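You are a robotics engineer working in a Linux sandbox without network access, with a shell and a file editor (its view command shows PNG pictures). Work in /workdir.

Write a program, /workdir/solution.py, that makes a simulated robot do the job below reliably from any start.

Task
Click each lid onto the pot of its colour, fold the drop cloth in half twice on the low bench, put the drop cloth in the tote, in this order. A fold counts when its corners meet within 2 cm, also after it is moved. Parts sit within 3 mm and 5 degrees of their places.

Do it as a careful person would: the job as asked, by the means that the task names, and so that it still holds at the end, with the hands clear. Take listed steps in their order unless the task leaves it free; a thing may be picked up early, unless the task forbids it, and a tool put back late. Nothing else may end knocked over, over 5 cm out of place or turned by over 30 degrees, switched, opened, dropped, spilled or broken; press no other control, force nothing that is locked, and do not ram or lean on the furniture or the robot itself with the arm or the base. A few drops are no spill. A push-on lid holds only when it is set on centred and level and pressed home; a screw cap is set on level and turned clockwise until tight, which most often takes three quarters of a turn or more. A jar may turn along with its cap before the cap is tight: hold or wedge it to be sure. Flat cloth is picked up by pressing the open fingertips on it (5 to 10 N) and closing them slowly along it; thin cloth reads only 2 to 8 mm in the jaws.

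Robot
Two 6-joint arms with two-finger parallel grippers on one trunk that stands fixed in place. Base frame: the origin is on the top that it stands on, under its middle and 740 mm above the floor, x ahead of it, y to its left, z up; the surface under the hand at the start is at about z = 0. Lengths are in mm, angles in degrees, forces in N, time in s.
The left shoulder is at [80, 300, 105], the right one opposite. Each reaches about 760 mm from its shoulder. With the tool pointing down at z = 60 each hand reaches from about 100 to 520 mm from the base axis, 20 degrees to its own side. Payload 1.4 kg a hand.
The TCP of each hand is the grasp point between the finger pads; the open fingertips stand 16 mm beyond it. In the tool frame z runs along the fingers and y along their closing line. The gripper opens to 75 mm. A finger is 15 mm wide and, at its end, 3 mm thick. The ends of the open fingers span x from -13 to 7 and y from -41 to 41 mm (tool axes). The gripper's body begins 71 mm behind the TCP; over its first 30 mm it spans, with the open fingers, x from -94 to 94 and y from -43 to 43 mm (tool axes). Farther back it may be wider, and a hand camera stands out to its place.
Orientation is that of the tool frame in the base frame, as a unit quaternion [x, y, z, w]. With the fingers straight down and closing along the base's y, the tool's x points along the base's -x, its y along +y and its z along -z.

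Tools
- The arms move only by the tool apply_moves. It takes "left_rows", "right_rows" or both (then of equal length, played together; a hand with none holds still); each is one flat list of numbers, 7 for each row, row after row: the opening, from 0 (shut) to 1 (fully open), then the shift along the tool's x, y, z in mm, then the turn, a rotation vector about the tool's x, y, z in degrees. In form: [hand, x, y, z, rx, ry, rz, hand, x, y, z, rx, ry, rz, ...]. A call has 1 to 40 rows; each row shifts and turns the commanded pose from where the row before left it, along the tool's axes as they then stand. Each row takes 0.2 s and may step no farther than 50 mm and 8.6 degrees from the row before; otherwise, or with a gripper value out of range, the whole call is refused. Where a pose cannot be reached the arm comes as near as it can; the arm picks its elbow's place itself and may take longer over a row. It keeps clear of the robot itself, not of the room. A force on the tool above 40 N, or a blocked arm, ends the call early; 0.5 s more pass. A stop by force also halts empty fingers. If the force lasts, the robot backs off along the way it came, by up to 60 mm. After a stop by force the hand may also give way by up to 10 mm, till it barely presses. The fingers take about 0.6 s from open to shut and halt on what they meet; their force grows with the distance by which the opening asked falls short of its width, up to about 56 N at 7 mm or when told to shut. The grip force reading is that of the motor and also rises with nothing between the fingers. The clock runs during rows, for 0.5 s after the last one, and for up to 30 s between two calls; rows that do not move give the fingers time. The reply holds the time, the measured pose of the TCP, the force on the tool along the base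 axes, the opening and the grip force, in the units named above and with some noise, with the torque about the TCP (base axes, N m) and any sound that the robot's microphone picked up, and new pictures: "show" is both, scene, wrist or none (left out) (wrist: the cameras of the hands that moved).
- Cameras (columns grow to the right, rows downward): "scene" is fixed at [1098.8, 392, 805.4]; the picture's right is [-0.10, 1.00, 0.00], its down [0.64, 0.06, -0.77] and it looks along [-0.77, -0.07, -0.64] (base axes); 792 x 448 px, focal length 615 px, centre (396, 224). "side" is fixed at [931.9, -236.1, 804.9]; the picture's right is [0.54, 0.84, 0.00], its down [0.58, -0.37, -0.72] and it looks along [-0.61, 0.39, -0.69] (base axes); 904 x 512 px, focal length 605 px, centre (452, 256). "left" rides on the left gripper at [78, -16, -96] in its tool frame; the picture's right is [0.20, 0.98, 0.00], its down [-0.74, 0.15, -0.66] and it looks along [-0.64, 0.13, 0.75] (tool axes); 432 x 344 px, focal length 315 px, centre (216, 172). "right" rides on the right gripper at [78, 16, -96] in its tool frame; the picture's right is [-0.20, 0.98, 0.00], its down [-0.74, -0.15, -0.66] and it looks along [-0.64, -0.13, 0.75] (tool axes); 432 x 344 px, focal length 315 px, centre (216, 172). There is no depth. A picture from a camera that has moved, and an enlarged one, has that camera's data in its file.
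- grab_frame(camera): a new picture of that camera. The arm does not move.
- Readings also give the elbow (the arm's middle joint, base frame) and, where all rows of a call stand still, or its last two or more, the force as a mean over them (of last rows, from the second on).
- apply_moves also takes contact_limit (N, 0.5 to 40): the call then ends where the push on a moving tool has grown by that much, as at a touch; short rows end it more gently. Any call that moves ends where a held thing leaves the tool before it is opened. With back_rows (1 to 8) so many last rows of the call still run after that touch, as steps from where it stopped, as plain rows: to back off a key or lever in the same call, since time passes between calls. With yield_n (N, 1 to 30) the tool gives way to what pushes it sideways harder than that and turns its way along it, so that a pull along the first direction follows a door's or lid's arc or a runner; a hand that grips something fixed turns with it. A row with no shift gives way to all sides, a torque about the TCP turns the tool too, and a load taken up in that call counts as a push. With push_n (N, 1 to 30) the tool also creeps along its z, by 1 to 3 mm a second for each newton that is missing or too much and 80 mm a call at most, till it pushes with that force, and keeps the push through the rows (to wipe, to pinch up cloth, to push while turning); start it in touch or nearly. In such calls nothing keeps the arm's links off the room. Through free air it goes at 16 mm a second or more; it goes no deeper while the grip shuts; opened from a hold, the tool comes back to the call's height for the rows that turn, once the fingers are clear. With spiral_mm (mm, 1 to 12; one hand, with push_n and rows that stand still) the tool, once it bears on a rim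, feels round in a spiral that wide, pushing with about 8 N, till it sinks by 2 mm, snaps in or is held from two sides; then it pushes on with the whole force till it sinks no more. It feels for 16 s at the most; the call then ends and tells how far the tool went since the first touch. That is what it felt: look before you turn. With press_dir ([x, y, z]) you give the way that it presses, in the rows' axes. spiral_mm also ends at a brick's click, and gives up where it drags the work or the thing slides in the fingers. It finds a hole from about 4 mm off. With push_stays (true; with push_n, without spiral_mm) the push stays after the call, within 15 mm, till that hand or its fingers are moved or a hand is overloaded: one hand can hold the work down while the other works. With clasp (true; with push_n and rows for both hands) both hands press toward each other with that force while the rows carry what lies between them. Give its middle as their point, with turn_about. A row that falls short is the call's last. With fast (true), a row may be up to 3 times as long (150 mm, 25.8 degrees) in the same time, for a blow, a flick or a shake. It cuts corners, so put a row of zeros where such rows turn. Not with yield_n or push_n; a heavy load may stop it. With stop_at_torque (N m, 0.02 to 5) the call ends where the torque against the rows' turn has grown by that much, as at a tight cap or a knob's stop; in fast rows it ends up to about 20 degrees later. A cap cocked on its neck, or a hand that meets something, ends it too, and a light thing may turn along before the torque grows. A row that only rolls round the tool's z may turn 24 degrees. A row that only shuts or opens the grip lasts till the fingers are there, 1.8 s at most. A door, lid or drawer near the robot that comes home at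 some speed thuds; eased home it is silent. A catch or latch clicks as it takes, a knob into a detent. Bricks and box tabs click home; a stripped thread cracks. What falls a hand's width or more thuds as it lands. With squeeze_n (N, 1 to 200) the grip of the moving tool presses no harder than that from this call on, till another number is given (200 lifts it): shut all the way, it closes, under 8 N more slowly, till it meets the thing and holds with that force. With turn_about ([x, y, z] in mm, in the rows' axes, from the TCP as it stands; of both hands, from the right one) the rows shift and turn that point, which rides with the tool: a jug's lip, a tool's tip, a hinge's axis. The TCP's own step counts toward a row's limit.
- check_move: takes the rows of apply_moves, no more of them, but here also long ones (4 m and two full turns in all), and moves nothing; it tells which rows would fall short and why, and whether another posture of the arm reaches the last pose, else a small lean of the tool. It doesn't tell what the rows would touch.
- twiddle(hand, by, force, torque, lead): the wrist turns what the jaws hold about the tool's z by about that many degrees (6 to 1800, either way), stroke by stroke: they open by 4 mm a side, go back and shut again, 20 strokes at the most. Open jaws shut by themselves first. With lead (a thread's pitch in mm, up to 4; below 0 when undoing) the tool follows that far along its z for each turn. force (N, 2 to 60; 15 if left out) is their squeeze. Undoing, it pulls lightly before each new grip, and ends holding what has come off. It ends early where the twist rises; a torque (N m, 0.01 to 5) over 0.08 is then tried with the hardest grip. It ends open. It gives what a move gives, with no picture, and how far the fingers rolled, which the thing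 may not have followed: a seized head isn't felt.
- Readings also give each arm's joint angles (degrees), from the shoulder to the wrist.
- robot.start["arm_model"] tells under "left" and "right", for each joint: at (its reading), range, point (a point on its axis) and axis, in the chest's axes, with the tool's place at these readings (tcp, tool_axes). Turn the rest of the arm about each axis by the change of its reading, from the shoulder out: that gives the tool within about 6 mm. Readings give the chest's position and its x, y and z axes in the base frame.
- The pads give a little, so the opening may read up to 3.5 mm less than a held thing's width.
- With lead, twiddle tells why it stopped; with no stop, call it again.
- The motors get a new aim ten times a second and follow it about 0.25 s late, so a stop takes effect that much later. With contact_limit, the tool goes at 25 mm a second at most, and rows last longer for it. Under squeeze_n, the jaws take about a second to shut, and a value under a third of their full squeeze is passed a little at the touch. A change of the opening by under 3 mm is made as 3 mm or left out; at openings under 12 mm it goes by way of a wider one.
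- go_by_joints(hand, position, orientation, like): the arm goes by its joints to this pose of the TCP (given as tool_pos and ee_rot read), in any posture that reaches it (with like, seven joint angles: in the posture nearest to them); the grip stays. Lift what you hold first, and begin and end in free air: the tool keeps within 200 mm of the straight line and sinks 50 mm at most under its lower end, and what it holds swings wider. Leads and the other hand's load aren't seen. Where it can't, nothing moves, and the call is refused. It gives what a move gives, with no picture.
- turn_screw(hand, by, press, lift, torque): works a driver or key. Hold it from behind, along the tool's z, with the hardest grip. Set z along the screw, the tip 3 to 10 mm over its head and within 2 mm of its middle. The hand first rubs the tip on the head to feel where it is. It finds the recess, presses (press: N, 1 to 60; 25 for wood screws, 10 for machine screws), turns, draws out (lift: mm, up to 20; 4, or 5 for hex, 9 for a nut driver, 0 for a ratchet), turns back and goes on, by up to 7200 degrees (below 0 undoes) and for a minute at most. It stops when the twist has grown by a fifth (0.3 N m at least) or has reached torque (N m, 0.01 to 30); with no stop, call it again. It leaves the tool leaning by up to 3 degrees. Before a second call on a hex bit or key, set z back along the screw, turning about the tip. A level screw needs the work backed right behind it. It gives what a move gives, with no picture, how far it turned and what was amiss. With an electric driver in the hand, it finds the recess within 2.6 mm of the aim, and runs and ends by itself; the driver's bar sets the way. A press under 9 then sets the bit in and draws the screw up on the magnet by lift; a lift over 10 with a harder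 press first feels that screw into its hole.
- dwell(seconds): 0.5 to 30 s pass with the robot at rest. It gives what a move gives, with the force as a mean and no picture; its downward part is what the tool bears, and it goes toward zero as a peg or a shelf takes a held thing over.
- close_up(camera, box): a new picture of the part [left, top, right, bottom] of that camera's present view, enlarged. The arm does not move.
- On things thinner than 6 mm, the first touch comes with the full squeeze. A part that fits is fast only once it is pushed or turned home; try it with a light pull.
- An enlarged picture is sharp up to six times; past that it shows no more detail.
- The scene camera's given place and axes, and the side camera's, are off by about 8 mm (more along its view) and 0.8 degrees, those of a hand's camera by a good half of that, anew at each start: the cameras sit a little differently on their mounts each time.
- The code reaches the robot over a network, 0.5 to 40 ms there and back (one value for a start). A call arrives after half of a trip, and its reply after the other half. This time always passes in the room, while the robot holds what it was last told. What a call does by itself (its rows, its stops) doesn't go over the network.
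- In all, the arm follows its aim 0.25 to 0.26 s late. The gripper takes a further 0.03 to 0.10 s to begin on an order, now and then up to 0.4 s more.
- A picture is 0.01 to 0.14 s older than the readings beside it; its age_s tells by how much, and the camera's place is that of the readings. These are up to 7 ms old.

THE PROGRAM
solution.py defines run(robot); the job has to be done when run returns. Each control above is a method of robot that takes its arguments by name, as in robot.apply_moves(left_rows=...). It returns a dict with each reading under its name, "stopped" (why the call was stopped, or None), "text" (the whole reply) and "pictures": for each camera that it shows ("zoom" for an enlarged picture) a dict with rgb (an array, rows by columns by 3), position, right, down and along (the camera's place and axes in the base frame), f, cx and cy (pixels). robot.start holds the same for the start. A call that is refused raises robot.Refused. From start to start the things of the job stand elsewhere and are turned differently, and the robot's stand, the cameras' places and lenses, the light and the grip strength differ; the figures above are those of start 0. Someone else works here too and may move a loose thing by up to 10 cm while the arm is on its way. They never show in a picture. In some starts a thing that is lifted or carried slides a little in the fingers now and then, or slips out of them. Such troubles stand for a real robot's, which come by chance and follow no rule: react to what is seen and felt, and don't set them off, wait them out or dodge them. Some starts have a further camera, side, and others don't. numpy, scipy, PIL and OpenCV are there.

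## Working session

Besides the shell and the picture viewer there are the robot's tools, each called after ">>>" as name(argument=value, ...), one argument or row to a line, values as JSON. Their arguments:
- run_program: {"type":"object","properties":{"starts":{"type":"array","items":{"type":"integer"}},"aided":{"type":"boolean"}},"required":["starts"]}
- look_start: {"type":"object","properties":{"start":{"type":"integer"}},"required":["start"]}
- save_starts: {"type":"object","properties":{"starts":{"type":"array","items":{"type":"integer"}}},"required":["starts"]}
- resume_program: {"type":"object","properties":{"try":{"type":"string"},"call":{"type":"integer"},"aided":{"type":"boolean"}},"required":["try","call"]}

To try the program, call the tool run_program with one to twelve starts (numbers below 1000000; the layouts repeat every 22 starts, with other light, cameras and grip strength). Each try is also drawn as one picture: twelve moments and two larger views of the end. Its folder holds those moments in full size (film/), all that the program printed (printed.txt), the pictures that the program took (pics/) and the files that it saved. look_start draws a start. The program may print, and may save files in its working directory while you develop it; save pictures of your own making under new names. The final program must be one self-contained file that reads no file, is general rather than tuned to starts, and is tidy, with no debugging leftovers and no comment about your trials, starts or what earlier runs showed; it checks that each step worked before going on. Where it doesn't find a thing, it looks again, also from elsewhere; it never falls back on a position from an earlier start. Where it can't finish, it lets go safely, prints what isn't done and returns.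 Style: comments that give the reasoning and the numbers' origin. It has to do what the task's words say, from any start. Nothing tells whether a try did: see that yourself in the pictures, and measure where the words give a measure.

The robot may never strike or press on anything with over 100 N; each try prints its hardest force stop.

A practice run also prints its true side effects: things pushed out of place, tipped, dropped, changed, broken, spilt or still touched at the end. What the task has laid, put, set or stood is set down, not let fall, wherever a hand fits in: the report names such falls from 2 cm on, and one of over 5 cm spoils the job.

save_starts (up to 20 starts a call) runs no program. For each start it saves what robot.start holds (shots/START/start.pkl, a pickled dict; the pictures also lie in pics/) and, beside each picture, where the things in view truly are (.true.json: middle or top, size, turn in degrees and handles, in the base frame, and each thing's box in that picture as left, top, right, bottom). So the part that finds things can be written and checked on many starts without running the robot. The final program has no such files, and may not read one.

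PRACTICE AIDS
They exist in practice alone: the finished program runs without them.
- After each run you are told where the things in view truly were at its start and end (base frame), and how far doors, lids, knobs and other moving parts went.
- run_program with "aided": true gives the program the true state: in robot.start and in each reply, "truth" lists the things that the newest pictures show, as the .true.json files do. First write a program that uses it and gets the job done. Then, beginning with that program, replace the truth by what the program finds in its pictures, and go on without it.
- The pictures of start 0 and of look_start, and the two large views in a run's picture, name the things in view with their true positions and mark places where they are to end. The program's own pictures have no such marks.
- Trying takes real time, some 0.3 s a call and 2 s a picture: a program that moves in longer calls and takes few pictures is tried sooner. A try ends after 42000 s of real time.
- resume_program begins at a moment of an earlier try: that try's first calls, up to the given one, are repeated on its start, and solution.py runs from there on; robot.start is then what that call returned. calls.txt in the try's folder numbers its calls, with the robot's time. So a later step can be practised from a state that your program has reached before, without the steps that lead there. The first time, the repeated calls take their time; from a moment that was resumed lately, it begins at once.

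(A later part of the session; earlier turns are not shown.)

View /workdir/view/a.png

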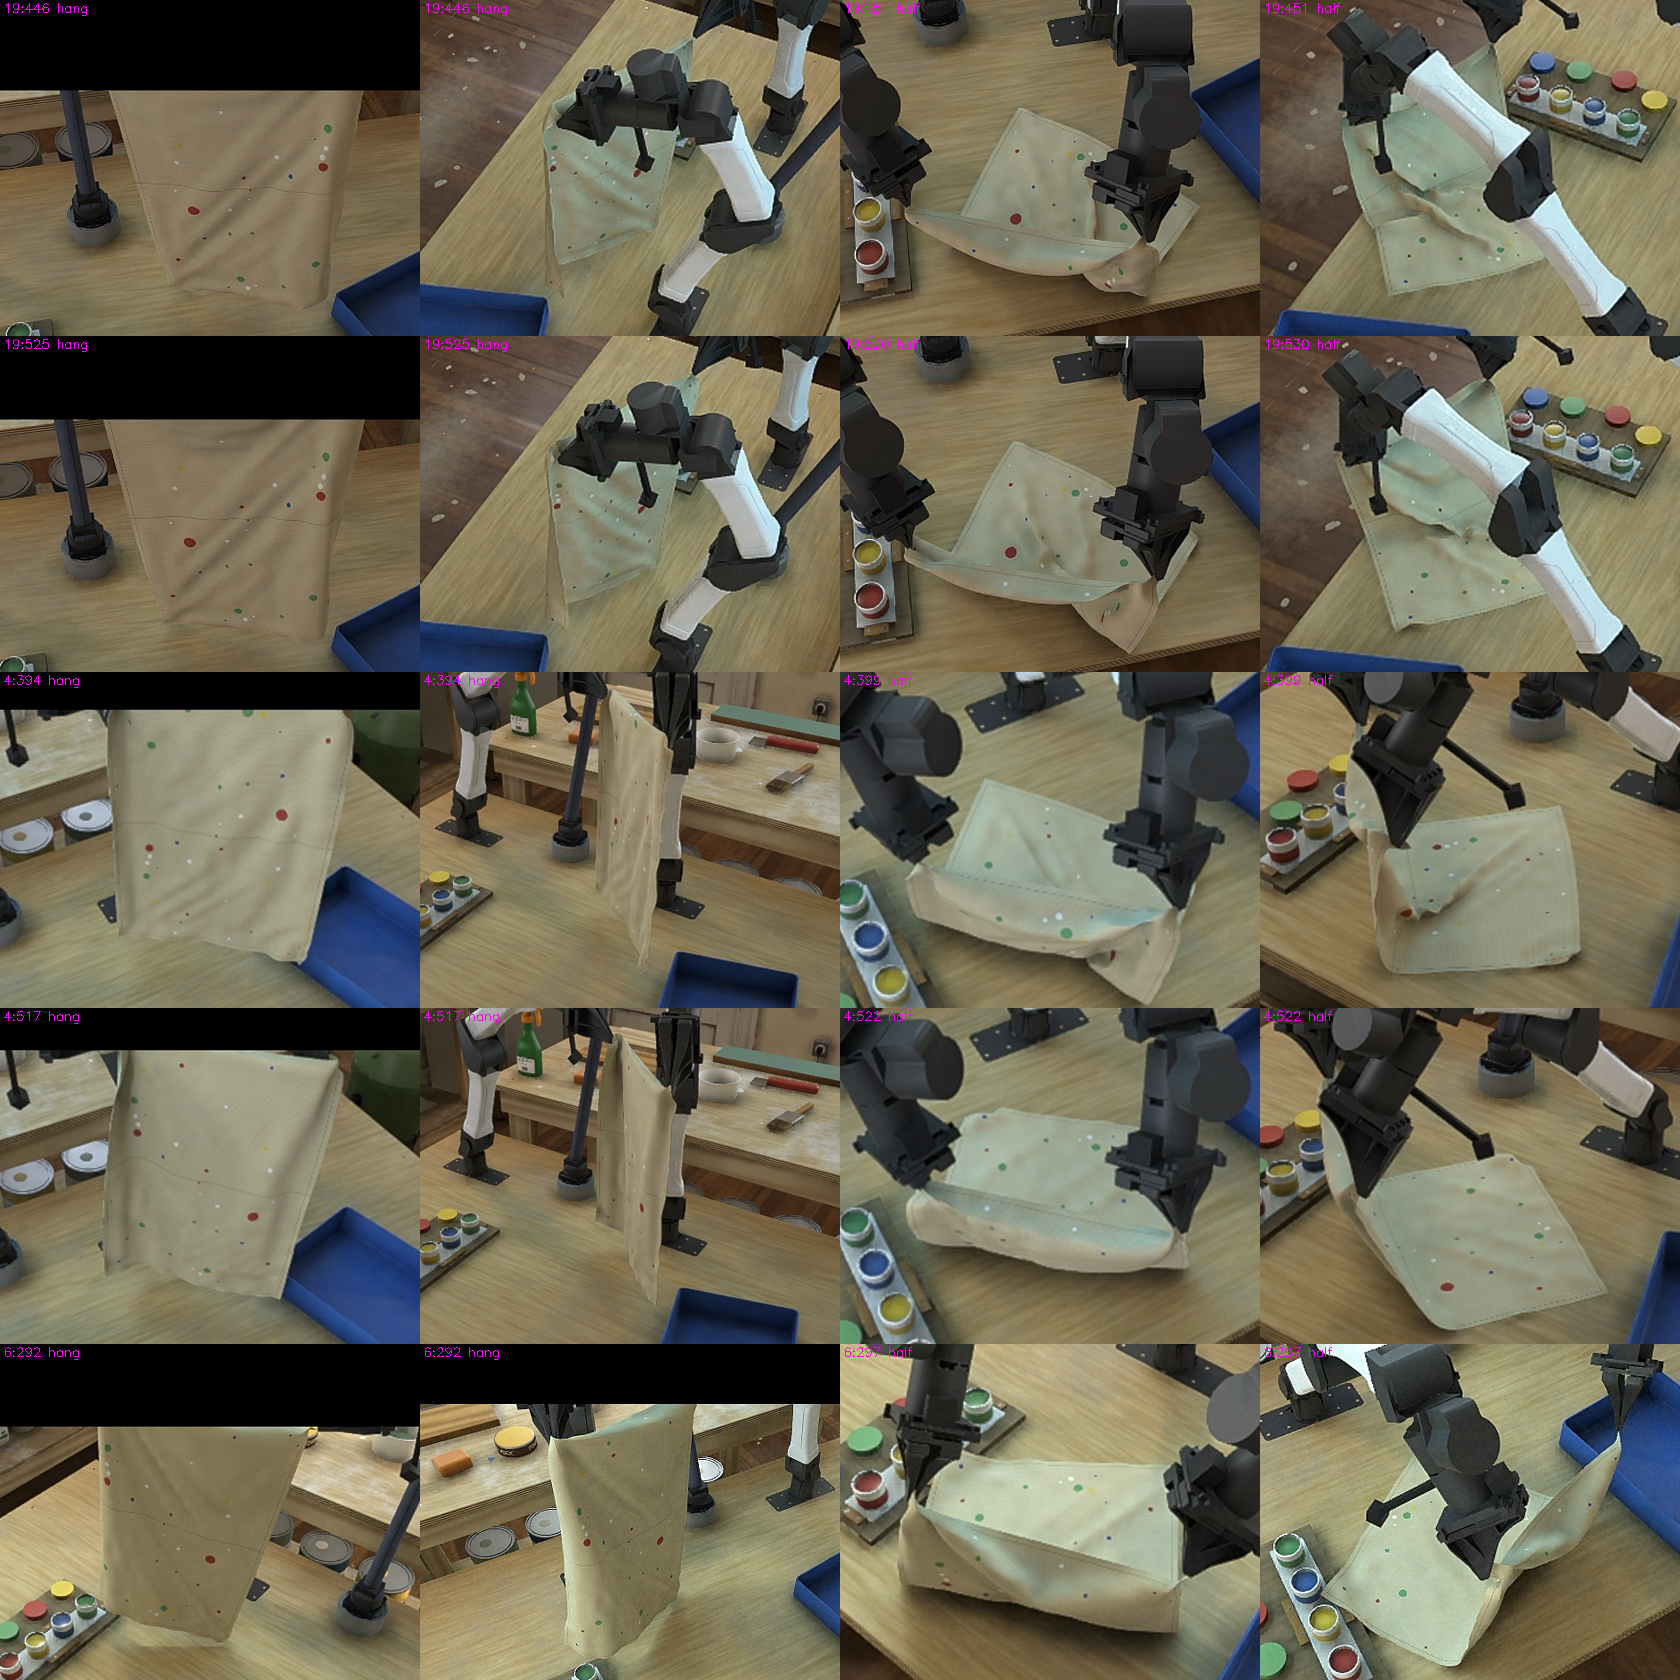

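```bash
cd /workdir && python3 - <<'EOF'
import pickle,numpy as np
np.set_printoptions(precision=0,suppress=True,linewidth=170)
out=[]
for n in range(40):
    s=pickle.load(open(f'shots/{n}/start.pkl','rb'))
    fam=n%22 in (1,2,5,6,8,10,14,20)
    t=np.array([330,-200,0]) if fam else np.array([300,250,0])
    o='%2d%s'%(n,'B' if fam else 'A')
    for c in ('scene','side'):
        if c in s['pictures']:
            d=np.array(s['pictures'][c]['position'])-t
            o+=' az%4.0f el%3.0f'%(np.degrees(np.arctan2(d[1],d[0])),np.degrees(np.arcsin(d[2]/np.linalg.norm(d))))
    out.append(o.ljust(30))
for i in range(0,40,4): print('|'.join(out[i:i+4]))
print([j['range'] for j in s['arm_model']['left']['joints']] if 'joints' in s['arm_model']['left'] else s['arm_model']['left'].keys())
EOF
sed -n '/^class Shot/,/^class [A-RT-Z]/p' src/*.py | head -70; sed -n '/def fixed_shots/,/def park/p' src/d_survey.py
```

```text
 0A az  10 el 45 az -38 el 45 | 1B az-121 el 65 az  56 el 56 | 2B az -18 el 40 az -63 el 42 | 3A az  36 el 36 az  36 el 40 
 4A az -35 el 53 az  32 el 39 | 5B az  36 el 51 az-124 el 60 | 6B az  35 el 50 az -26 el 53 | 7A az -25 el 49 az -25 el 45 
 8B az  21 el 35 az -66 el 39 | 9A az -61 el 54 az -37 el 50 |10B az  21 el 33 az -42 el 38 |11A az   9 el 43 az -13 el 42 
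12A az   6 el 41 az   6 el 34 |13A az -40 el 58 az 136 el 56 |14B az -25 el 60 az  15 el 40 |15A az  36 el 46 az -56 el 52 
16A az 112 el 54 az  21 el 42 |17A az  16 el 38 az 131 el 48 |18A az -24 el 58 az 135 el 33 |19A az -20 el 56 az 121 el 55 
20B az  -7 el 36 az -52 el 39 |21A az  54 el 55 az 143 el 53 |22A az -71 el 53 az 134 el 50 |23B az  50 el 44 az -79 el 45 
24B az -61 el 48 az -15 el 47 |25A az 138 el 39 az  22 el 40 |26A az -40 el 52 az   5 el 37 |27B az-110 el 46 az -40 el 34 
28B az -20 el 51 az  61 el 53 |29A az -45 el 44 az  24 el 42 |30B az -21 el 36 az  22 el 35 |31A az -50 el 45 az 155 el 43 
32B az -39 el 42 az-114 el 47 |33A az -48 el 44 az  -4 el 42 |34A az -43 el 59 az  90 el 59 |35A az -48 el 57 az-114 el 59 
36B az -82 el 61 az  48 el 52 |37A az  12 el 47 az -57 el 58 |38A az  12 el 35 az  11 el 38 |39A az 101 el 61 az -62 el 59 
dict_keys(['at', 'range', 'point', 'axis', 'slides', 'tcp', 'tool_axes'])
class Shot(View):
    """A view that knows where the arms hide things."""

    def __init__(self, picture):
        super().__init__(picture)
        self.hidden = np.zeros(self.rgb.shape[:2], np.uint8)

    @cached_property
    def scores(self):
        return colour_scores(self.rgb)

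    @cached_property
    def tints(self):
        return {colour: tint + 0.04 * self.scores[colour]
                for colour, tint in colour_tints(self.rgb).items()}

    def hide(self, centres, radii, parts):
        depth = (centres - self.place) @ self.axes[2]
        rim = RING[::4] @ self.axes
        for part in parts:
            part = part[depth[part] > 15]
            if len(part):
                pixels = self.pixel(centres[part, None] + radii[part, None, None] * rim)
                pixels = np.clip(pixels, -9000, 9000).reshape(-1, 2).astype(np.int32)
                cv2.fillConvexPoly(self.hidden, cv2.convexHull(pixels), 1)

    def sees(self, points):
        return self.shows(points) & (self.sample(self.hidden, points) == 0)


class FixedShot(Shot):
    def fixed_shots(self, points=None):
        """A picture from each fixed camera, enlarged to these points if any are given."""
        shots = []
        for name, wide in self.wide.items():
            if points is None:
                picture = self.robot.grab_frame(camera=name)["pictures"][name]
            else:
                wide.update()
                pixels = wide.pixel(points)
                low, high = np.maximum(pixels.min(0), 0), np.minimum(pixels.max(0), wide.size)
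                if np.any(high - low < 20):
                    continue
                box = [int(v) for v in (*low, *high)]
                picture = self.robot.close_up(camera=name, box=box)["pictures"]["zoom"]
            shots.append(FixedShot(picture, wide.errors, self.arms))
        return shots

    def hand_shot(self, arm):
        """A row at rest lets the arm settle, and gives picture and readings together."""
        self.take(self.robot.apply_moves(**{arm.name + "_rows": [arm.grip] + [0.0] * 6},
                                         show="wrist"))
        return HandShot(self.reply["pictures"][arm.name], arm, self.other(arm))

    def blocked(self, arm, q, points):
        """The share of the fixed cameras' lines of sight to the points that the arm cuts."""
        centres, radii = arm.bulk(q)
        centres, radii = centres[..., radii > 12, None, :], radii[radii > 12, None]
        cut = []
        for wide in self.wide.values():
            rays = unit(points - wide.place)
            miss = norm(np.cross(centres - wide.place, rays))
            cut.append((miss < radii + 20).any(-2).mean(-1))
        return np.mean(cut, 0)

    def park(self, points, arms=None):
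```

```bash
cd /workdir && sed -n '/^class HandShot/,/^def \|^class [A-GI-Z]/p' src/*.py | head -40; sed -n '/^class View/,/^class Arm/p' src/a_core.py; sed -n '/^def tool_axes/,/^def \|^class /p' src/a_core.py; python3 -c "
import pickle;s=pickle.load(open('shots/0/start.pkl','rb'));print(s['arm_model']['left']['range'])"; for p in "0 294" "0 306" "19 454" "6 166" "2 441" "6 336"; do set -- $p; echo "== $p"; grep -B3 "^$2: TROUBLE" runs/044_start$1/notes.txt | cut -c1-200; done
```

```text
class HandShot(Shot):
    # What the joints are off in one picture, beyond the arm's error model.
    PLAY = np.array([0.15, 0.06, 0.06, 0.08, 0.08, 0.08]) * DEG

    def __init__(self, picture, arm, other):
        super().__init__(picture)
        self.arm, self.reading, self.slack = arm, arm.reading.copy(), arm.slack
        self.opening = arm.opening
        self.play = Unknown(self.PLAY)
        place, tool = arm.forward(arm.reading)
        self.mount = (self.told[0] + arm.drift - place) @ tool, self.told[1] @ tool
        self.update()
        centres, radii = arm.bulk(arm.q, arm.opening)
        self.hide(centres, radii + arm.blur, ARM_PARTS[-2:])
        centres, radii = other.bulk(other.q)
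        self.hide(centres, radii + 12, ARM_PARTS)

    def update(self):
        errors = self.arm.errors
        self.q = self.arm.true_angles(self.reading) - [self.slack, 0, 0, 0, 0, 0] + self.play.value
        points, axes, self.tool = self.arm.chain(self.q)
        self.tcp = points[6]
        self.place = self.tcp + self.tool @ (self.mount[0] + errors.value[12:15])
        self.axes = self.mount[1] @ (self.tool @ from_rotvec(errors.value[15:18])).T
        joints = turns(axes, points[:6])
        self.twists = {self.play: joints, errors: np.hstack(
            [joints - shifts(self.arm.lever.T), joints * (self.reading - USUAL_POSTURE),
             shifts(self.tool.T), turns(self.tool.T, self.place), shifts(np.eye(3))])}


class Body:
class View:
    """A picture with its pinhole camera; axes has the rows right, down, along."""

    def __init__(self, picture):
        self.rgb = picture["rgb"]
        self.size = np.array(self.rgb.shape[1::-1])
        self.f = picture["f"]
        self.centre = np.array([picture["cx"], picture["cy"]]) - 0.5
        u, _, v = np.linalg.svd([picture["right"], picture["down"], picture["along"]])
        self.told = np.array(picture["position"], float), u @ v
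        self.place, self.axes = self.told

    def pixel(self, points):
        q = (np.asarray(points, float) - self.place) @ self.axes.T
        return self.centre + self.f * q[..., :2] / np.maximum(q[..., 2:], 1.0)

    def ray(self, pixels):
        xy = (np.asarray(pixels, float) - self.centre) / self.f
        return unit(np.concatenate([xy, np.ones_like(xy[..., :1])], -1) @ self.axes)

    def on_level(self, pixels, z):
        d = self.ray(pixels)
        return self.place + d * ((z - self.place[2]) / np.minimum(d[..., 2], -1e-3))[..., None]

    def shows(self, points, border=2):
        u = self.pixel(points)
        return np.all((u > border) & (u < self.size - 1 - border), -1)

    def sample(self, image, points):
        """The image's values at these places in the room, 0 outside the picture."""
        u = self.pixel(points)
        return map_coordinates(image, [u[..., 1], u[..., 0]], order=1)

    def mm_per_pixel(self, point):
        return norm(point - self.place) / self.f


# ----------------------------------------------------------------------------
# One arm: kinematics, the error of its readings, its bulk
# ----------------------------------------------------------------------------

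# Link sizes from robot.start["arm_model"]. The six angles are base yaw, shoulder,
# elbow, wrist pitch, wrist swing and roll, all 0 with the upper arm upright and
# the fingers down.
SHOULDER_OUT, UPPER_ARM, FOREARM, WRIST_DROP = 20.0, 264.0, np.array([245.0, 0, 60]), 74.0
WRIST_TO_TCP = np.array([44.0, 0, 166.3])
TIP = np.array([3.0, 0, 16])  # middle of the fingers' ends, tool axes
JAW = 75.0
# Joint springs in N mm per radian, from motor torque over lag when pressing.
STIFFNESS = np.array([80.0, 80, 80, 10, 10, 10]) * 1000
BACKLASH = 0.25 * DEG  # of the base joint, behind its encoder
USUAL_POSTURE = np.array([0, 22, -10, -12, 0, 0]) * DEG


class Arm:
def tool_axes(yaw, lean=0.0, swing=0.0):
    """The hand turned by yaw about the vertical, its tips leant ahead about the
    closing line and swung sideways."""
    return turn(2, yaw) @ turn(1, -np.asarray(lean, float)) @ turn(0, swing) @ DOWN


def grid(*axes):
[[-148.0, 173.0], [-88.0, 118.0], [0.0, 0.0], [2.0, 175.0], [-88.0, 88.0], [2.0, 178.0], [-118.0, 118.0]]
== 0 294
291: shake right [109, 109]
292: carry {'left': array([373.3, 268.2, 558.3])} gap 196.37 clear [138]
293:    ! 493.10 None ["left hand out of reach, approached as far as the arm can: row 1 (row 1: the arm can't take that pose from this posture; short by 8.0 mm and 2.0 degree"]
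294: TROUBLE the cloth was not carried through: out of reach
== 0 306
303: frame [210.  146.8   0. ] 60.00 cost 8.75
304: carry {'left': array([175. ,  86.2, 570. ])} gap 354.64 clear [114]
305:    ! 520.80 None ['left hand out of reach, approached as far as the arm can: row 1 (row 1: joint 4 at its end (1 is at the shoulder); short by 19.0 mm and 5.0 degrees)']
306: TROUBLE the cloth was not carried through: out of reach
== 19 454
451: ## half t=744 [[222, 112, 2], [471, 362, 1], [585, 225, 229], [481, -73, 212]] sides [352 289 316 381] [('l', 2, 25, 2.2, 'F'), ('r', 3, 9, 0.7, 'F')]
451: carry {'right': array([297.5,  97.9, 107.9]), 'left': array([402.1, 385.2, 107.9])} gap 103.43 clear [110, 62]
452:    ! 745.50 None ["left hand out of reach, approached as far as the arm can: row 1 (row 1: the arm can't take that pose from this posture; short by 22.0 mm and 2.0 degre"]
454: TROUBLE the cloth was not carried through: out of reach
== 6 166
163: shake right [109, 110]
164: carry {'right': array([ 383.2, -359.7,  551.4])} gap 292.58 clear [155]
165:    ! 293.60 None ['right hand out of reach, approached as far as the arm can: row 4 (row 4: joint 3 at its end (1 is at the shoulder); short by 9.0 mm and 1.0 degrees)']
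166: TROUBLE the cloth was not carried through: out of reach
== 2 441
438: carry {'right': array([ 377.2, -294.7,  540.1])} gap 220.46 clear [139]
439: carry {'right': array([ 376. , -315.1,  538.4])} gap 230.66 clear [137]
440:    ! 744.50 stopped in row 4 (left hand): the held thing left the tool; the commanded pose is now the measured one ['stopped in row 4 (left hand): the held thing left the tool; the commanded pose
441: TROUBLE the cloth was not carried through: stopped in row 4 (left hand): the held thing left the tool; the commanded pose is now the measured one
== 6 336
333: lower right [ 362.9 -377.6    0. ] []
333: carry {'left': array([380.,   0., 540.]), 'right': array([ 380., -250.,  540.])} gap 91.66 clear [71, 53]
334:    ! 563.40 stopped in row 14 (left hand): the held thing left the tool; the commanded pose is now the measured one ['stopped in row 14 (left hand): the held thing left the tool; the commanded po
336: TROUBLE the cloth was not carried through: stopped in row 14 (left hand): the held thing left the tool; the commanded pose is now the measured one
```

```bash
cd /workdir && python3 - <<'EOF'
import pickle,numpy as np
np.set_printoptions(precision=1,suppress=True,linewidth=170)
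def reps(run):
    h=open(f'runs/{run}/replies.pkl','rb');out=[]
    while True:
        try: out.append(pickle.load(h))
        except EOFError: return out
for run,k,a in (('044_start19',452,'left'),('044_start0',293,'left'),('044_start6',165,'right')):
    R=reps(run)
    for i in range(k-6,k+1):
        r=R[i]
        r=r if isinstance(r,dict) else [x for x in r if isinstance(x,dict) and 'clock' in x][0]
        if a+'_joint angles' in r: print(run,i,r['clock'],r[a+'_joint angles'],r[a+'_tool_pos'],[l[:230] for l in r['text'].split('\n') if 'reach' in l])
EOF
sed -n '/^class Arm/,$p' src/a_core.py | sed -n '1,110p'
```

```text
class Arm:
    def __init__(self, name, reply):
        self.name = name
        self.side = 1 if name == "left" else -1
        yaw = sorted([148 * self.side, -173 * self.side])
        # The elbow is kept 12 degrees short of straight, where the arm is singular.
        self.low = np.array([yaw[0], -88, -64, -178, -88, -118]) * DEG
        self.high = np.array([yaw[1], 118, 85, -2, 88, 118]) * DEG
        # Found by the survey: joint offsets (6), their slopes over the angle (6), the shift (3)
        # and turn (3) of the camera on its mount, and the TCP's error in the usual posture (3).
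        # That error is small however large the offsets are, so they shift the base against it.
        self.errors = Unknown(np.repeat([3 * DEG, 0.7 * DEG, 5, 0.5 * DEG, 5], [6, 6, 3, 3, 3]))
        self.lever = np.zeros((3, 6))
        self.lever = self.jacobian(USUAL_POSTURE, self.forward(USUAL_POSTURE)[0])
        self.blur = 6.0  # how far the fingers may be from where its camera expects them
        self.local = np.zeros(6)  # what the latest close look adds to the error model
        self.slack = 0.0
        self.read(reply)
        self.aim = self.reading.copy()  # what the motors are told
        self.lead = np.zeros(6)  # the part of the aim that only overcomes friction
        self.grip = min(self.opening / JAW, 1.0)
        self.wish = DOWN  # the tool's axes while it carries cloth, as far as the joints allow
        self.hold = None  # how it holds the cloth
        self.dropped = self.base  # where it last let go of the cloth

    @property
    def drift(self):
        return self.errors.value[18:] - self.lever @ self.errors.value[:6]

    @property
    def base(self):
        return self.drift + [60, 300 * self.side, 105]

    def read(self, reply):
        place = reply[self.name + "_tool_pos"] + self.drift
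        axes = Rotation.from_quat(reply[self.name + "_ee_rot"]).as_matrix()
        self.reading = self.inverse(place, axes, clip=True)
        self.opening = reply[self.name + "_opening"]
        self.squeeze = reply[self.name + "_gripper_force"]

    def chain(self, q):
        """Points on the six joints and the TCP, the joints' axes, and the tool's axes."""
        q = np.asarray(q, float)
        r1 = turn(2, q[..., 0])
        r2 = r1 @ turn(1, q[..., 1])
        r3 = r2 @ turn(1, q[..., 2])
        r4 = r3 @ turn(1, q[..., 3])
        r5 = r4 @ turn(0, q[..., 4])
        tool = r5 @ turn(2, q[..., 5]) @ DOWN
        base = self.base
        shoulder = base + SHOULDER_OUT * r1[..., 0]
        elbow = shoulder + UPPER_ARM * r2[..., 2]
        pitch = elbow + r3 @ FOREARM
        wrist = pitch - WRIST_DROP * r4[..., 2]
        points = [base + 0 * wrist, shoulder, elbow, pitch, wrist, wrist,
                  wrist + tool @ WRIST_TO_TCP]
        axes = [r1[..., 2], r1[..., 1], r1[..., 1], r1[..., 1], r4[..., 0], r5[..., 2]]
        return np.stack(points, -2), np.stack(axes, -2), tool

    def forward(self, q):
        points, _, tool = self.chain(q)
        return points[..., 6, :], tool

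    def inverse(self, place, tool, clip=False):
        """Joint angles, elbow up, for TCP poses; NaN where the arm is too short."""
        wrist = place - tool @ WRIST_TO_TCP - self.base
        yaw = heading(wrist)
        m = turn(2, -yaw) @ tool @ DOWN
        pitch = np.arctan2(m[..., 0, 2], m[..., 2, 2])
        out = norm(wrist[..., :2]) - SHOULDER_OUT + WRIST_DROP * np.sin(pitch)
        up = wrist[..., 2] + WRIST_DROP * np.cos(pitch)
        fore = norm(FOREARM)
        cos = (out ** 2 + up ** 2 - UPPER_ARM ** 2 - fore ** 2) / (2 * UPPER_ARM * fore)
        bend = np.arccos(np.clip(cos, -1, 1))
        if not clip:
            bend = np.where(np.abs(cos) > 1, np.nan, bend)
        shoulder = np.arctan2(out, up) - np.arctan2(fore * np.sin(bend),
                                                    UPPER_ARM + fore * np.cos(bend))
        elbow = bend - np.arctan2(FOREARM[0], FOREARM[2])
        return np.stack([yaw, shoulder, elbow, pitch - shoulder - elbow,
                         np.arcsin(np.clip(-m[..., 1, 2], -1, 1)),
                         np.arctan2(m[..., 1, 0], m[..., 1, 1])], -1)

    def for_tip(self, tip, tool):
        return self.inverse(tip - tool @ TIP, tool)

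    def true_angles(self, reading):
        offset, slope = self.errors.value[:12].reshape(2, 6)
        return reading + offset + slope * (reading - USUAL_POSTURE)

    def read_angles(self, q):
        offset, slope = self.errors.value[:12].reshape(2, 6)
        return (q - self.local - offset + slope * USUAL_POSTURE) / (1 + slope)

    @property
    def q(self):
        """Where the links truly are."""
        return self.true_angles(self.reading) + self.local - [self.slack, 0, 0, 0, 0, 0]

    @property
    def pose(self):
        return self.forward(self.q)

    @property
    def tip(self):
        place, tool = self.pose
        return place + tool @ TIP

    def ends(self, margin):
        """The lowest and the highest true angles that leave the joints this margin."""Traceback (most recent call last):
  File "<stdin>", line 12, in <module>
IndexError: list index out of range
```

```bash
cd /workdir && cat dev/devtools.py; grep -n -E "^(449|450|451|452|453)\b" runs/044_start19/calls.txt | cut -c1-300
```

```text
import pickle, time, traceback, sys, os
np.set_printoptions(precision=1, suppress=True, linewidth=170)
_take = Mover.take
def take(self, reply):
    _take(self, reply)
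    extra = [l for l in reply['text'].split('\n') if not any(l.startswith(a) for a in ('clock', 'stops so far', 'left_', 'right_', 'chest', 'left joints', 'right joints', 'pics/', 'picture', 'Picture'))]
    if (extra or reply['stopped']) and not os.environ.get('QUIET'): note('   !', reply['clock'], reply['stopped'], [e[:150] for e in extra])
Mover.take = take
def slim(r):
    return dict(r, pictures={c: dict(p, rgb=int(p['rgb'].sum(dtype=np.int64))) for c, p in r.get('pictures', {}).items()})
class Recorder:
    def __init__(s, robot):
        s._r = robot; s.start = robot.start; s.Refused = robot.Refused; s.n = 0
        s._f = open('replies.pkl', 'wb'); pickle.dump(('start', {}, slim(robot.start)), s._f); s.truth = robot.start.get('truth')
    def __getattr__(s, name):
        def call(**k):
            r = getattr(s._r, name)(**k); s.n += 1; CALLS[0] = s.n
            pickle.dump((name, k, slim(r)), s._f); s._f.flush()
            if r.get('truth'): s.truth = r['truth']
            return r
        return call
def run(robot):
    main(robot if type(robot).__name__ == 'Replay' else Recorder(robot))
LOG = []
def note(*a):
    line = ' '.join('%.2f' % x if isinstance(x, float) else str(x) for x in a)
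    if os.environ.get('QUIET'): return
    if os.path.basename(os.getcwd()) == 'dev': print(line)
    else: open('notes.txt', 'a').write('%d: %s\n' % (CALLS[0], line))
CALLS = [0]
class _P(pickle.Pickler):
    def persistent_id(s, o):
        if isinstance(o, type) and globals().get(o.__name__) is o and o.__module__ == _P.__module__: return o.__name__
        if isinstance(o, Recorder): return 'robot'
def save(m, name='state'):
    m.sightings = []
    for s in [*m.wide.values(), *m.mounts.values()]: s.__dict__.pop('scores', None); s.__dict__.pop('tints', None)
    _P(open(name + '.pkl', 'wb')).dump(m.__dict__); print('saved', name, 'after own call', CALLS[0])
def load(robot, run, kind, name='state'):
    import glob
    class U(pickle.Unpickler):
        def persistent_load(s, n): return robot if n == 'robot' else globals()[n]
    d = U(open(glob.glob('/workdir/runs/%s*/%s.pkl' % (run, name))[0], 'rb')).load()
    m = kind.__new__(kind); m.__dict__.update(d); return m
def cloth(m, text=''):
    t = [t for t in m.robot.truth if t['name'] == 'drop cloth']
    if not t: print(text, 'cloth not in view'); return None
    c = np.array(t[0]['own_corners']); print(text, 't=%.0f' % m.reply['clock'], c.astype(int).tolist(), 'sides', norm(c - np.roll(c, -1, 0)), 'open', t[0]['lies_open'], 'top', t[0]['top_z']); return c
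def peek(m, text='', box=None):
    n = 'side' if 'side' in m.wide else 'scene'
    m.robot.grab_frame(camera=n); return cloth(m, text)
def keep(m, shot, tag=''):
    if os.path.basename(os.getcwd()) == 'dev' or not m.robot.truth: return
    t = [t for t in m.robot.truth if t['name'] == 'drop cloth']
    d = dict(rgb=shot.rgb, place=shot.place, axes=shot.axes, f=shot.f, centre=shot.centre, hidden=np.packbits(shot.hidden > 0), hand=isinstance(shot, HandShot), tag=tag, call=CALLS[0],
             corners=np.array(t[0]['own_corners']) if t else None, middle=t[0]['centre'] if t else None)
    pickle.dump(d, open('kept.pkl', 'ab'))
449:449 744.1 s close_up
450:450 744.6 s grab_frame
451:451 744.6 s grab_frame
452:452 745.5 s apply_moves
453:453 746.2 s go_by_joints
```

```bash
cd /workdir && cat > dev/rp.py <<'EOF'
"""rp.py RUN arm first last: replies"""
import pickle,sys,numpy as np
np.set_printoptions(precision=1,suppress=True,linewidth=170)
def reps(run):
    h=open(f'/workdir/runs/{run}/replies.pkl','rb');out=[]
    while True:
        try: out.append(pickle.load(h))
        except EOFError: return out
R=reps(sys.argv[1]);a=sys.argv[2]
for i in range(int(sys.argv[3]),int(sys.argv[4])+1):
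    n,k,r=R[i]
    if a+'_joint angles' in r:
        rows=np.reshape(k.get(a+'_rows',[]),(-1,7))
        print(i,n,r['clock'],r[a+'_joint angles'],r[a+'_tool_pos'],r[a+'_force'],len(rows),rows[:1],[l[:230] for l in r['text'].split('\n') if 'reach' in l])
EOF
python3 dev/rp.py 044_start19 left 443 453; python3 dev/rp.py 044_start0 left 290 294;  python3 dev/rp.py 044_start6 right 162 166
```

```text
444 apply_moves 740.1 [-13.1, -19.4, 0.0, 45.4, 78.6, 82.0, -3.3] [265.5, 326.6, 497.5] [-0.3, -0.4, 1.3] 14 [[ 0.   4.5  2.6 -0.4 -0.8  1.9 -2.7]] []
447 apply_moves 744.0 [9.2, 47.5, 0.0, 18.7, 75.6, 80.3, -42.5] [592.4, 214.8, 226.1] [-1.4, 0.9, -0.9] 16 [[ 0.   1.8 -8.  16.6  3.2  2.2  1.5]] []
452 apply_moves 745.5 [9.3, 47.7, 0.0, 17.8, 75.4, 80.4, -42.6] [594.8, 214.5, 230.4] [-2.9, 0.1, -1.3] 16 [[  0.   -2.6  13.4 -13.9  -1.3  -1.1  -0.6]] ["left hand out of reach, approached as far as the arm can: row 1 (row 1: the arm can't take that pose from this posture; short by 22.0 mm and 2.0 degrees)"]
453 go_by_joints 746.2 [9.3, 47.7, 0.0, 17.7, 75.3, 80.4, -42.6] [595.1, 214.4, 230.6] [-1.6, -0.2, -1.1] 0 [] []
290 apply_moves 484.4 [-0.2, 4.8, 0.0, 124.4, 43.2, 86.6, -8.0] [318.6, 297.0, 16.1] [1.4, 0.6, 4.7] 2 [[ 0.  -3.9  0.5 -4.1 -0.2 -0.9  0.2]] []
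291 apply_moves 488.6 [8.0, -2.9, 0.0, 32.0, 67.5, 87.8, 2.1] [362.7, 249.8, 540.6] [1.2, 0.4, -0.3] 18 [[  0.   -3.2   0.6 -20.4   0.   -2.2  -2.8]] []
292 apply_moves 492.3 [11.0, 4.0, 0.0, 16.7, 73.7, 91.0, 2.9] [359.3, 242.9, 557.0] [0.1, -1.5, -0.1] 16 [[  0.   -8.   16.3 107.2   0.1  -5.6   0.2]] []
293 apply_moves 493.1 [11.0, 3.5, 0.0, 19.1, 73.6, 91.0, 2.8] [363.2, 242.1, 548.6] [-0.4, -1.4, 1.3] 8 [[ 0.   9.8 -1.5 12.  -0.1  3.4  0.7]] ["left hand out of reach, approached as far as the arm can: row 1 (row 1: the arm can't take that pose from this posture; short by 8.0 mm and 2.0 degrees)"]
294 go_by_joints 493.9 [11.2, 2.7, 0.0, 21.6, 73.5, 91.1, 2.8] [365.1, 240.9, 540.9] [1.3, 0.4, 1.4] 0 [] []
162 apply_moves 283.1 [23.3, 26.8, 0.0, 94.9, 49.4, 83.1, -43.3] [417.2, -156.7, 18.3] [-0.1, 0.7, 4.3] 2 [[ 0.  -3.9 -3.3 -7.4  1.1 -0.8 -0. ]] []
163 apply_moves 288.4 [-6.4, -5.2, 0.0, 32.0, 63.0, 89.6, 1.1] [351.5, -330.5, 570.8] [0.3, 1.1, 2.5] 23 [[  0.   -2.9  -3.9 -16.9   0.8  -4.5   3.8]] []
164 apply_moves 292.2 [-6.4, 0.1, 0.0, 22.9, 65.9, 90.5, 0.9] [360.3, -334.0, 578.2] [-0.3, 0.8, -1.0] 16 [[  0.    6.7  11.4 106.7  -0.2  -4.2   0.2]] []
165 apply_moves 293.6 [-6.3, -1.7, 0.0, 26.5, 63.4, 89.3, 0.9] [361.0, -330.4, 579.7] [0.3, 0.3, 1.8] 7 [[ 0.  -8.6  2.6  3.6 -0.7 -1.  -0. ]] ['right hand out of reach, approached as far as the arm can: row 4 (row 4: joint 3 at its end (1 is at the shoulder); short by 9.0 mm and 1.0 degrees)']
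166 go_by_joints 294.3 [-6.2, -1.8, 0.0, 26.8, 63.1, 89.3, 0.8] [361.1, -330.3, 580.2] [0.1, 0.2, 1.8] 0 [] []
```

```bash
cd /workdir && python3 - <<'EOF'
from sub import *
sub('a_core.py','The elbow is kept 12 degrees short of straight','The elbow is kept 19 degrees short of straight')
sub('a_core.py','-88, -64, -178','-88, -57, -178')
sub('g_chart.py','''        return self.flat or self.square and self.hems.min() > 0
''','''        return self.flat or self.square and (self.hems.min() > 0 or self.hems.max() > 0.03)
''')
sub('h_spread.py','places = [frame(10), frame(80, -70 * toward), frame(30, 110 * toward), frame(60, 210 * toward)]',
 'places = [frame(-25), frame(80, -70 * toward), frame(0, 110 * toward), frame(-90, -50 * toward),\n                  frame(60, 210 * toward)]')
between('i_fold.py','    def carry_edge(','    def take_edge(','''    def carry_edge(self, frame, width, span, stops, sags=(0, 0), **options):
        """Takes the held edge through these places (ahead, up); each hand lower by its sag."""
        ways = {arm: [frame(ahead, (width + side * span) / 2, up - sag) for ahead, up in stops]
                for arm, side, sag in zip((self.far, self.near), (-1, 1), sags)}
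        self.carry(ways, **options)

    def look_back(self, arm, frame, width):
        """The hand turns about its fingertips till its camera sees the lower edge."""
        yaw, lean, swing = grid(np.arange(60, 151, 10), np.arange(-30, 46, 10), np.arange(-45, 46, 10))
        inward = np.sign(self.inward(arm, frame) - frame.yaw)
        tools = tool_axes(frame.yaw + inward * yaw * DEG, lean * DEG, swing * DEG)
        q, mount = arm.for_tip(arm.tip, tools), self.mounts[arm]
        edge = frame(*grid(np.array([-40, 20, 80]), np.linspace(-30, width + 30, 9)))
        seen = (edge - arm.tip) @ tools @ mount.tool.T + mount.tcp + mount.tool @ TIP
        # The shut fingers hide a wedge below their tips.
        across, down = np.moveaxis(mount.pixel(seen) - mount.pixel(mount.tcp + mount.tool @ TIP), -1, 0)
        share = (mount.shows(seen, 8) & (np.abs(across) > 0.6 * down + 15)).mean(1)
        cost = (30 * (1 - share) + yaw / 30 + np.hypot(lean, swing) / 20
                + shortfall(arm.room_in_joints(q) / DEG, 12, 5)
                + shortfall(self.gap_between(arm, q), 40, 20) / 4)
        best = cost.argmin()
        note('look back', arm.name, cost[best], share[best], yaw[best], lean[best], swing[best])
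        if np.isfinite(cost[best]) and share[best] > 0.15:
            _, axes = pose_line(arm.pose, (arm.pose[0], tools[best]))
            path = arm.for_tip(arm.tip, axes)
            self.follow({arm: path if np.isfinite(path).all() else joint_line(arm.q, q[best])})
            return self.hand_shot(arm)
        return None

    def lay_lower_half(self, frame, width, span, hang, sags, wishes):
        """Gives the frame in which the lower edge has come to lie, if it shows."""
        self.carry_edge(frame, width, span, [(-55, hang + 22)], sags, wishes=wishes, speed=180,
                        rest=3, ease=GENTLY)
        see(self, 'hang')
        self.carry_edge(frame, width, span, [(90, hang - 68), (0.6 * hang, 0.48 * hang)], sags, speed=160)
        shots = [self.look_back(arm, frame, width) for arm in (self.far, self.near)]
        charts = [self.chart(shot, frame(50, width / 2), width / 2 + 130, 2.5) for shot in shots if shot]
        see(self, 'half')
        return fit_edge(charts, frame, width)

''')
between('i_fold.py','    def find_lower_corners(','    def gap_at(','''    def find_lower_corners(self, frame, width, span, layered):
        """The hands creep back toward the lower edge till their cameras have its corners."""
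        found = {}
        for ahead, up in ((50, 38), (30, 30), (10, 30)):
            self.carry_edge(frame, width, span, [(ahead, up)], speed=80)
            for arm, across in ((self.far, 0), (self.near, width)):
                chart = self.chart(self.hand_shot(arm), frame(0, across), 90, 0.75)
                corners = chart.corners(frame(0, across), 55, self.inward(arm, frame), 24 * DEG)
                note('lower', arm.name, frame(0, across), corners)
                corners = [c for c in corners if c.flat or c.square and (layered or c.likely)]
                if corners:
                    found[arm] = min(corners, key=lambda c: c.place @ along(c.inward))
            if len(found) == 2:
                break
        return found

    def fold(self, frame, width, length, layered=False):
        """Folds the held edge onto the lower one. Gives the corners where they meet."""
        options = NARROW if layered else {}
        arms = self.far, self.near
        span = width - sum(arm.hold.inset[0] for arm in arms) * np.sqrt(0.5)
        hang = length - 11
        wishes = {arm: self.plan_touch(arm, frame(25, across), self.inward(arm, frame) + arm.hold.yaw,
                                       alone=True, **options)
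                  for arm, across in zip(arms, (10, width - 10))}
        # Cloth leaves a raised hand upward and loops over, unless just its tip is pinched.
        sags = np.array([0.08 * hang * (arm.opening > 1.5) for arm in arms])
        aimed, lower = frame, {}
        for attempt in range(4):
            if attempt:
                self.carry_edge(aimed, width, span - 15, [(130, 0.75 * hang), (20, hang + 30)], sags,
                                wishes=wishes, speed=180)
            laid = self.lay_lower_half(aimed, width, span, hang, sags, wishes)
            if not laid:
                continue
            ahead, across = np.transpose([frame.measure(laid(0, at)) - [0, at] for at in (0, width)])
            note('laid', ahead, across, 'sags', sags)
            # A side that hangs short touches late, and so lands too far ahead.
            sags = np.clip(sags + ahead / 2, -10, 0.17 * hang)
            aimed = Frames(aimed(0, -across.mean()), frame.yaw, frame.side)
            if max(*np.abs(ahead), np.ptp(ahead), abs(across.mean())) > 35 + 15 * attempt:
                continue
            # On the way back the hands stay lower than they are ahead, which keeps the top layer taut.
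            self.carry_edge(laid, width, span, [(0.55 * hang, 0.45 * hang), (0.3 * hang, 0.24 * hang)], speed=130)
            lower = self.find_lower_corners(laid, width, span, layered)
            if len(lower) == 2:
                break
        else:
            # A hold that is twisted after all folds its side of the cloth over.
            for arm in self.arms:
                arm.hold.fit &= arm in lower
            return None
        tips = {arm: c.place + turn(2, c.inward) @ arm.hold.inset + 4 * UP for arm, c in lower.items()}
        self.carry({arm: [tip + 12 * UP, tip + 5 * UP] for arm, tip in tips.items()}, speed=50, rest=1)
        for arm, tip in tips.items():
            self.settle(arm, tip, 2, 3)
            note('placed', arm.name, arm.tip - tip, 'yaw off', wrap(yaw_of(arm.pose[1]) - lower[arm].inward - arm.hold.yaw) / DEG)
            keep(self, self.hand_shot(arm))
        see(self, 'placed')
        self.let_go(self.arms)
        see(self, 'folded')
        for arm, corner in lower.items():
            note('gap', arm.name, self.gap_at(arm, corner))
        return lower

''')
sub('i_fold.py','''class Folder(Spreader):''','''def fit_edge(charts, frame, width):
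    """The frame near this one whose open edge and sides part cloth from wood best, or None."""
    ahead, across, skew = grid(np.arange(-100, 171, 5), np.arange(-70, 71, 5), np.arange(-32, 33, 2) * DEG)
    frames = Frames(frame(ahead, width / 2 + across), frame.yaw + skew, frame.side)
    frames.origin = frames(0, -width / 2)
    if not charts:
        return None
    # 1 is cloth, -1 wood, 0 unseen.
    evidence = np.clip(sum(2 * chart.cloth - chart.seen for chart in charts), -1, 1)
    pairs = [((7, at), (-7, at)) for at in np.linspace(10, width - 10, 20)]
    pairs += [((at, side + way), (at, side - way)) for at in np.linspace(10, 100, 7)
              for side, way in ((0, 7), (width, -7))]
    fits = sum(np.maximum(np.minimum(charts[0].at(evidence, frames(*inner)),
                                     -charts[0].at(evidence, frames(*outer))), 0) for inner, outer in pairs)
    fits -= np.abs(across) / 60  # with no side in view, the cloth is where it was meant to be
    near = fits > fits.max() - 1
    note('fit', fits.max(), near.sum(), frames.origin[near].mean(0), frames.origin[near].std(0), frames.yaw[near].mean() / DEG)
    if fits.max() < 8:
        return None
    return Frames(frames.origin[near].mean(0), frames.yaw[near].mean(), frame.side)


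class Folder(Spreader):''')
sub('h_spread.py','''

def cheapest(''','''
    def measure(self, place):
        """How far ahead and across a place lies."""
        return ((place - self.origin) @ turn(2, self.yaw))[:2] * [1, self.side]


def cheapest(''')
sub('h_spread.py','''    def __getitem__(self, index):
        return Frames(self.origin[index], self.yaw[index], self.side)
''','''    def __getitem__(self, index):
        return Frames(self.origin[index], self.yaw[index], self.side)
''')
EOF
sh mk.sh <<'EOF'
def main(robot):
    m=load(robot,'044_start4',Folder,'short');m.take(robot.start)
    for a in m.arms: a.low[2]=-57*DEG
    far,near=m.far,m.near
    frame=m.plan_fold(SHORT, LONG, [(near, 0, 0, 45, NARROW), (far, HALF_LONG, 0, 135, NARROW)])
    lower=m.fold(frame,SHORT,LONG)
    m.lower=lower;save(m,'once')
    m.stow(m.fold_again(lower))
EOF
grep -n "mounts\[" src/*.py | head; cat dev/pl.py
```

```text
src/d_survey.py:265:        shot = self.mounts[arm]
src/f_hands.py:166:        tools, mount = tool_axes(yaw + off * DEG, lean * DEG), self.mounts[arm]
src/i_fold.py:80:        q, mount = arm.for_tip(arm.tip, tools), self.mounts[arm]
# planners on saved states
import sys,pickle,glob,time,numpy as np
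import lib
np.set_printoptions(precision=0,suppress=True,linewidth=170)
def state(pat,kind,name='state'):
    class U(pickle.Unpickler):
        def persistent_load(s,n): return None if n=='robot' else getattr(lib,n)
    d=U(open(glob.glob('/workdir/runs/%s/%s.pkl'%(pat,name))[0],'rb')).load()
    m=kind.__new__(kind);m.__dict__.update(d);m.__dict__.setdefault('lid_side',np.array([0,-1.,0]));m.things=m.bodies
    return m
if __name__=='__main__':
  for st in (1,5,11,15,16,18,31):
    m=state('035_start%d'%st,lib.Spreader);print(st,m.board_pose[0],m.middle,m.near.name);t=time.time()
    for f in (lambda:m.plan_tail(m.near,m.far,530),lambda:m.plan_tail(m.far,m.near,560),m.plan_flaps):
        try: f()
        except lib.Trouble as e: print(e)
    print(time.time()-t)
```

>>> resume_program(
  try="044_start4",
  call=514,
  aided=true,
)

```text
start 4: the program crashed; ended at 936 s after 63 calls; force stops 0; side effects: drop cloth is still touched; picture: runs/045_start4/film.png
truly, at the start (base frame, mm): pot lid middle [443.0, -173.0, 19.0], turned 68.0 degrees; pot lid middle [553.0, -191.0, 19.0], turned 103.0 degrees; pot lid middle [295.0, -189.0, 19.0], turned 90.0 degrees; pot lid middle [365.0, -215.0, 19.0], turned -74.0 degrees; drop cloth middle [460.0, 177.0, 26.0], its own corners [[374.0, 268.0, 1.0], [449.0, 180.0, 1.0], [391.0, 42.0, 1.0], [525.0, 179.0, 1.0]], 17% lying open; low bench top [250.0, 230.0, 0.0], turned 90.0 degrees; tote top [398.0, 597.0, 4.0], turned 105.0 degrees; paint pot board middle [415.0, -135.0, 9.0], turned 90.0 degrees; paint pot strip middle [415.0, -99.0, 33.0], turned 90.0 degrees; tote middle [398.0, 597.0, 30.0], turned 105.0 degrees
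truly, at the end (base frame, mm): pot lid middle [443.0, -173.0, 19.0], turned 68.0 degrees; pot lid middle [553.0, -191.0, 19.0], turned 103.0 degrees; pot lid middle [295.0, -189.0, 19.0], turned 90.0 degrees; pot lid middle [365.0, -215.0, 19.0], turned -74.0 degrees; drop cloth middle [375.0, 218.0, 3.0], its own corners [[381.0, 429.0, 1.0], [208.0, 149.0, 1.0], [193.0, 149.0, 7.0], [387.0, 409.0, 3.0]], 47% lying open; low bench top [250.0, 230.0, 0.0], turned 90.0 degrees; tote top [398.0, 597.0, 4.0], turned 105.0 degrees; paint pot strip middle [415.0, -99.0, 33.0], turned 90.0 degrees; paint pot board middle [415.0, -135.0, 9.0], turned 90.0 degrees
saved once after own call 45
Traceback (most recent call last):
  File "solution.py", line 2779, in run
    main(robot if type(robot).__name__ == 'Replay' else Recorder(robot))
    ~~~~^^^^^^^^^^^^^^^^^^^^^^^^^^^^^^^^^^^^^^^^^^^^^^^^^^^^^^^^^^^^^^^^
  File "solution.py", line 2833, in main
    m.stow(m.fold_again(lower))
           ~~~~~~~~~~~~^^^^^^^
  File "solution.py", line 2686, in fold_again
    taken = self.take_edge({far: (frame(HALF_LONG), frame.yaw + frame.side * 135 * DEG),
  File "solution.py", line 2590, in take_edge
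    raise Trouble("the cloth's edge does not lie flat")
<run_path>.Trouble: the cloth's edge does not lie flat
```

```bash
cd /workdir; cut -c1-250 runs/045_start4/notes.txt | grep -v carry; python3 dev/ks.py 045_start4 'H$|(placed|folded) F' 5 336
```

```text
0:    ! 839.70 None ['taken']
0: frame [170.  145.9   0. ] -40.00 cost 18.55
3: ## hang t=844 [[344, 437, 1], [143, 170, 8], [134, 176, 440], [320, 415, 445]] sides [334 432 302 445] [('l', 3, 11, 2.0, 'F'), ('r', 2, 21, 2.0, 'F')]
4: look back right 13.17 0.85 150 40 -5
6: look back left 33.68 0.00 70 -10 25
8: ## half t=853 [[352, 441, 1], [150, 163, 1], [409, -34, 207], [580, 204, 193]] sides [343 385 293 380] [('l', 3, 8, 2.0, 'F'), ('r', 2, 25, 2.0, 'F')]
8: fit 18.56 1 [127.6 169.6   0. ] [0. 0. 0.] -34.00
8: laid [-47.8 -82.2] [ -9.1 -10.9] sags [37.5 37.5]
12: ## hang t=862 [[351, 486, 62], [171, 193, 39], [140, 184, 464], [324, 421, 499]] sides [344 426 302 442] [('l', 3, 11, 2.0, 'F'), ('r', 2, 21, 2.0, 'F')]
13: look back right 11.12 0.85 150 30 -15
15: look back left 33.75 0.00 60 0 35
17: ## half t=870 [[403, 424, 1], [206, 141, 1], [407, -26, 233], [583, 212, 228]] sides [344 349 296 358] [('l', 3, 7, 2.0, 'F'), ('r', 2, 24, 2.0, 'F')]
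17: fit 18.18 7 [177.  169.8   0. ] [ 9.2 11.   0. ] -40.00
17: laid [-10. -10.] [22.9 22.9] sags [13.6 -3.6]
20: lower right [177.  169.8   0. ] [Corner([190.3 148.7] in -3 angle 83 straight 0.86 hems [ 9.4 -1.4])]
21: lower left [389.2 422.6   0. ] []
23: lower right [177.  169.8   0. ] [Corner([190.5 147.9] in -3 angle 80 straight 0.89 hems [ 8.9 -2.7])]
24: lower left [389.2 422.6   0. ] [Corner([398.5 426.3] in -83 angle 87 straight 1.00 hems [8.1 9.6])]
28: placed right [3.9 4.  8.1] yaw off 9.00
32: placed left [-2.3 -3.  -0.7] yaw off -1.32
35: ## placed t=896 [[397, 433, 1], [208, 142, 1], [208, 162, 30], [401, 413, 11]] sides [346  35 317  22] [('l', 3, 7, 2.0, 'F'), ('r', 2, 19, 2.0, 'F')]
39: ## folded t=898 [[397, 434, 1], [207, 142, 1], [191, 159, 9], [401, 414, 3]] sides [348  24 330  20] []
42: top 1.47 1.47 9.00
42: top at [182.6 156.9   1. ] lower [190.5 147.9   1. ]
42: gap right 12.02
45: top 5.34 5.34 0.00
45: top at [391.5 450.3   1. ] lower [398.5 426.3   1. ]
45: gap left 25.00
49: corners right [379.7   6.7   0. ] [Corner([365.6   3.4] in 96 angle 91 straight 0.96 hems [-0.3  0.8]), Corner([357.    9.2] in 79 angle 121 straight 0.29 hems [-1.   0.9])]
49: no approach Corner([365.6   3.4] in 96 angle 91 straight 0.96 hems [-0.3  0.8]) the cloth lies out of the right hand's reach
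52: corners right [372.5  56.2   0. ] [Corner([364.7   1.8] in 96 angle 90 straight 1.00 hems [-0.5  1.9]), Corner([351.5  -9.2] in 82 angle 74 straight 0.32 hems [-0.2 -4.4])]
55: corners left [190.5 147.9   0. ] [Corner([190.8 153.3] in 4 angle 100 straight 0.82 hems [-1.4  3.9])]
58: close [Corner([193.5 152.3] in 4 angle 104 straight 0.89 hems [8.5 8.1])]
58: pinch left Corner([193.5 152.3] in 4 angle 104 straight 0.89 hems [8.5 8.1]) yaw 4.27 lean 38.00
61: pressed [-3.9  2.5  1.1] [-3.1, 0.9, 11.8] level 1.43
63: shut [-2.4 -4.2  1.5] 2.70 58.00
18
```

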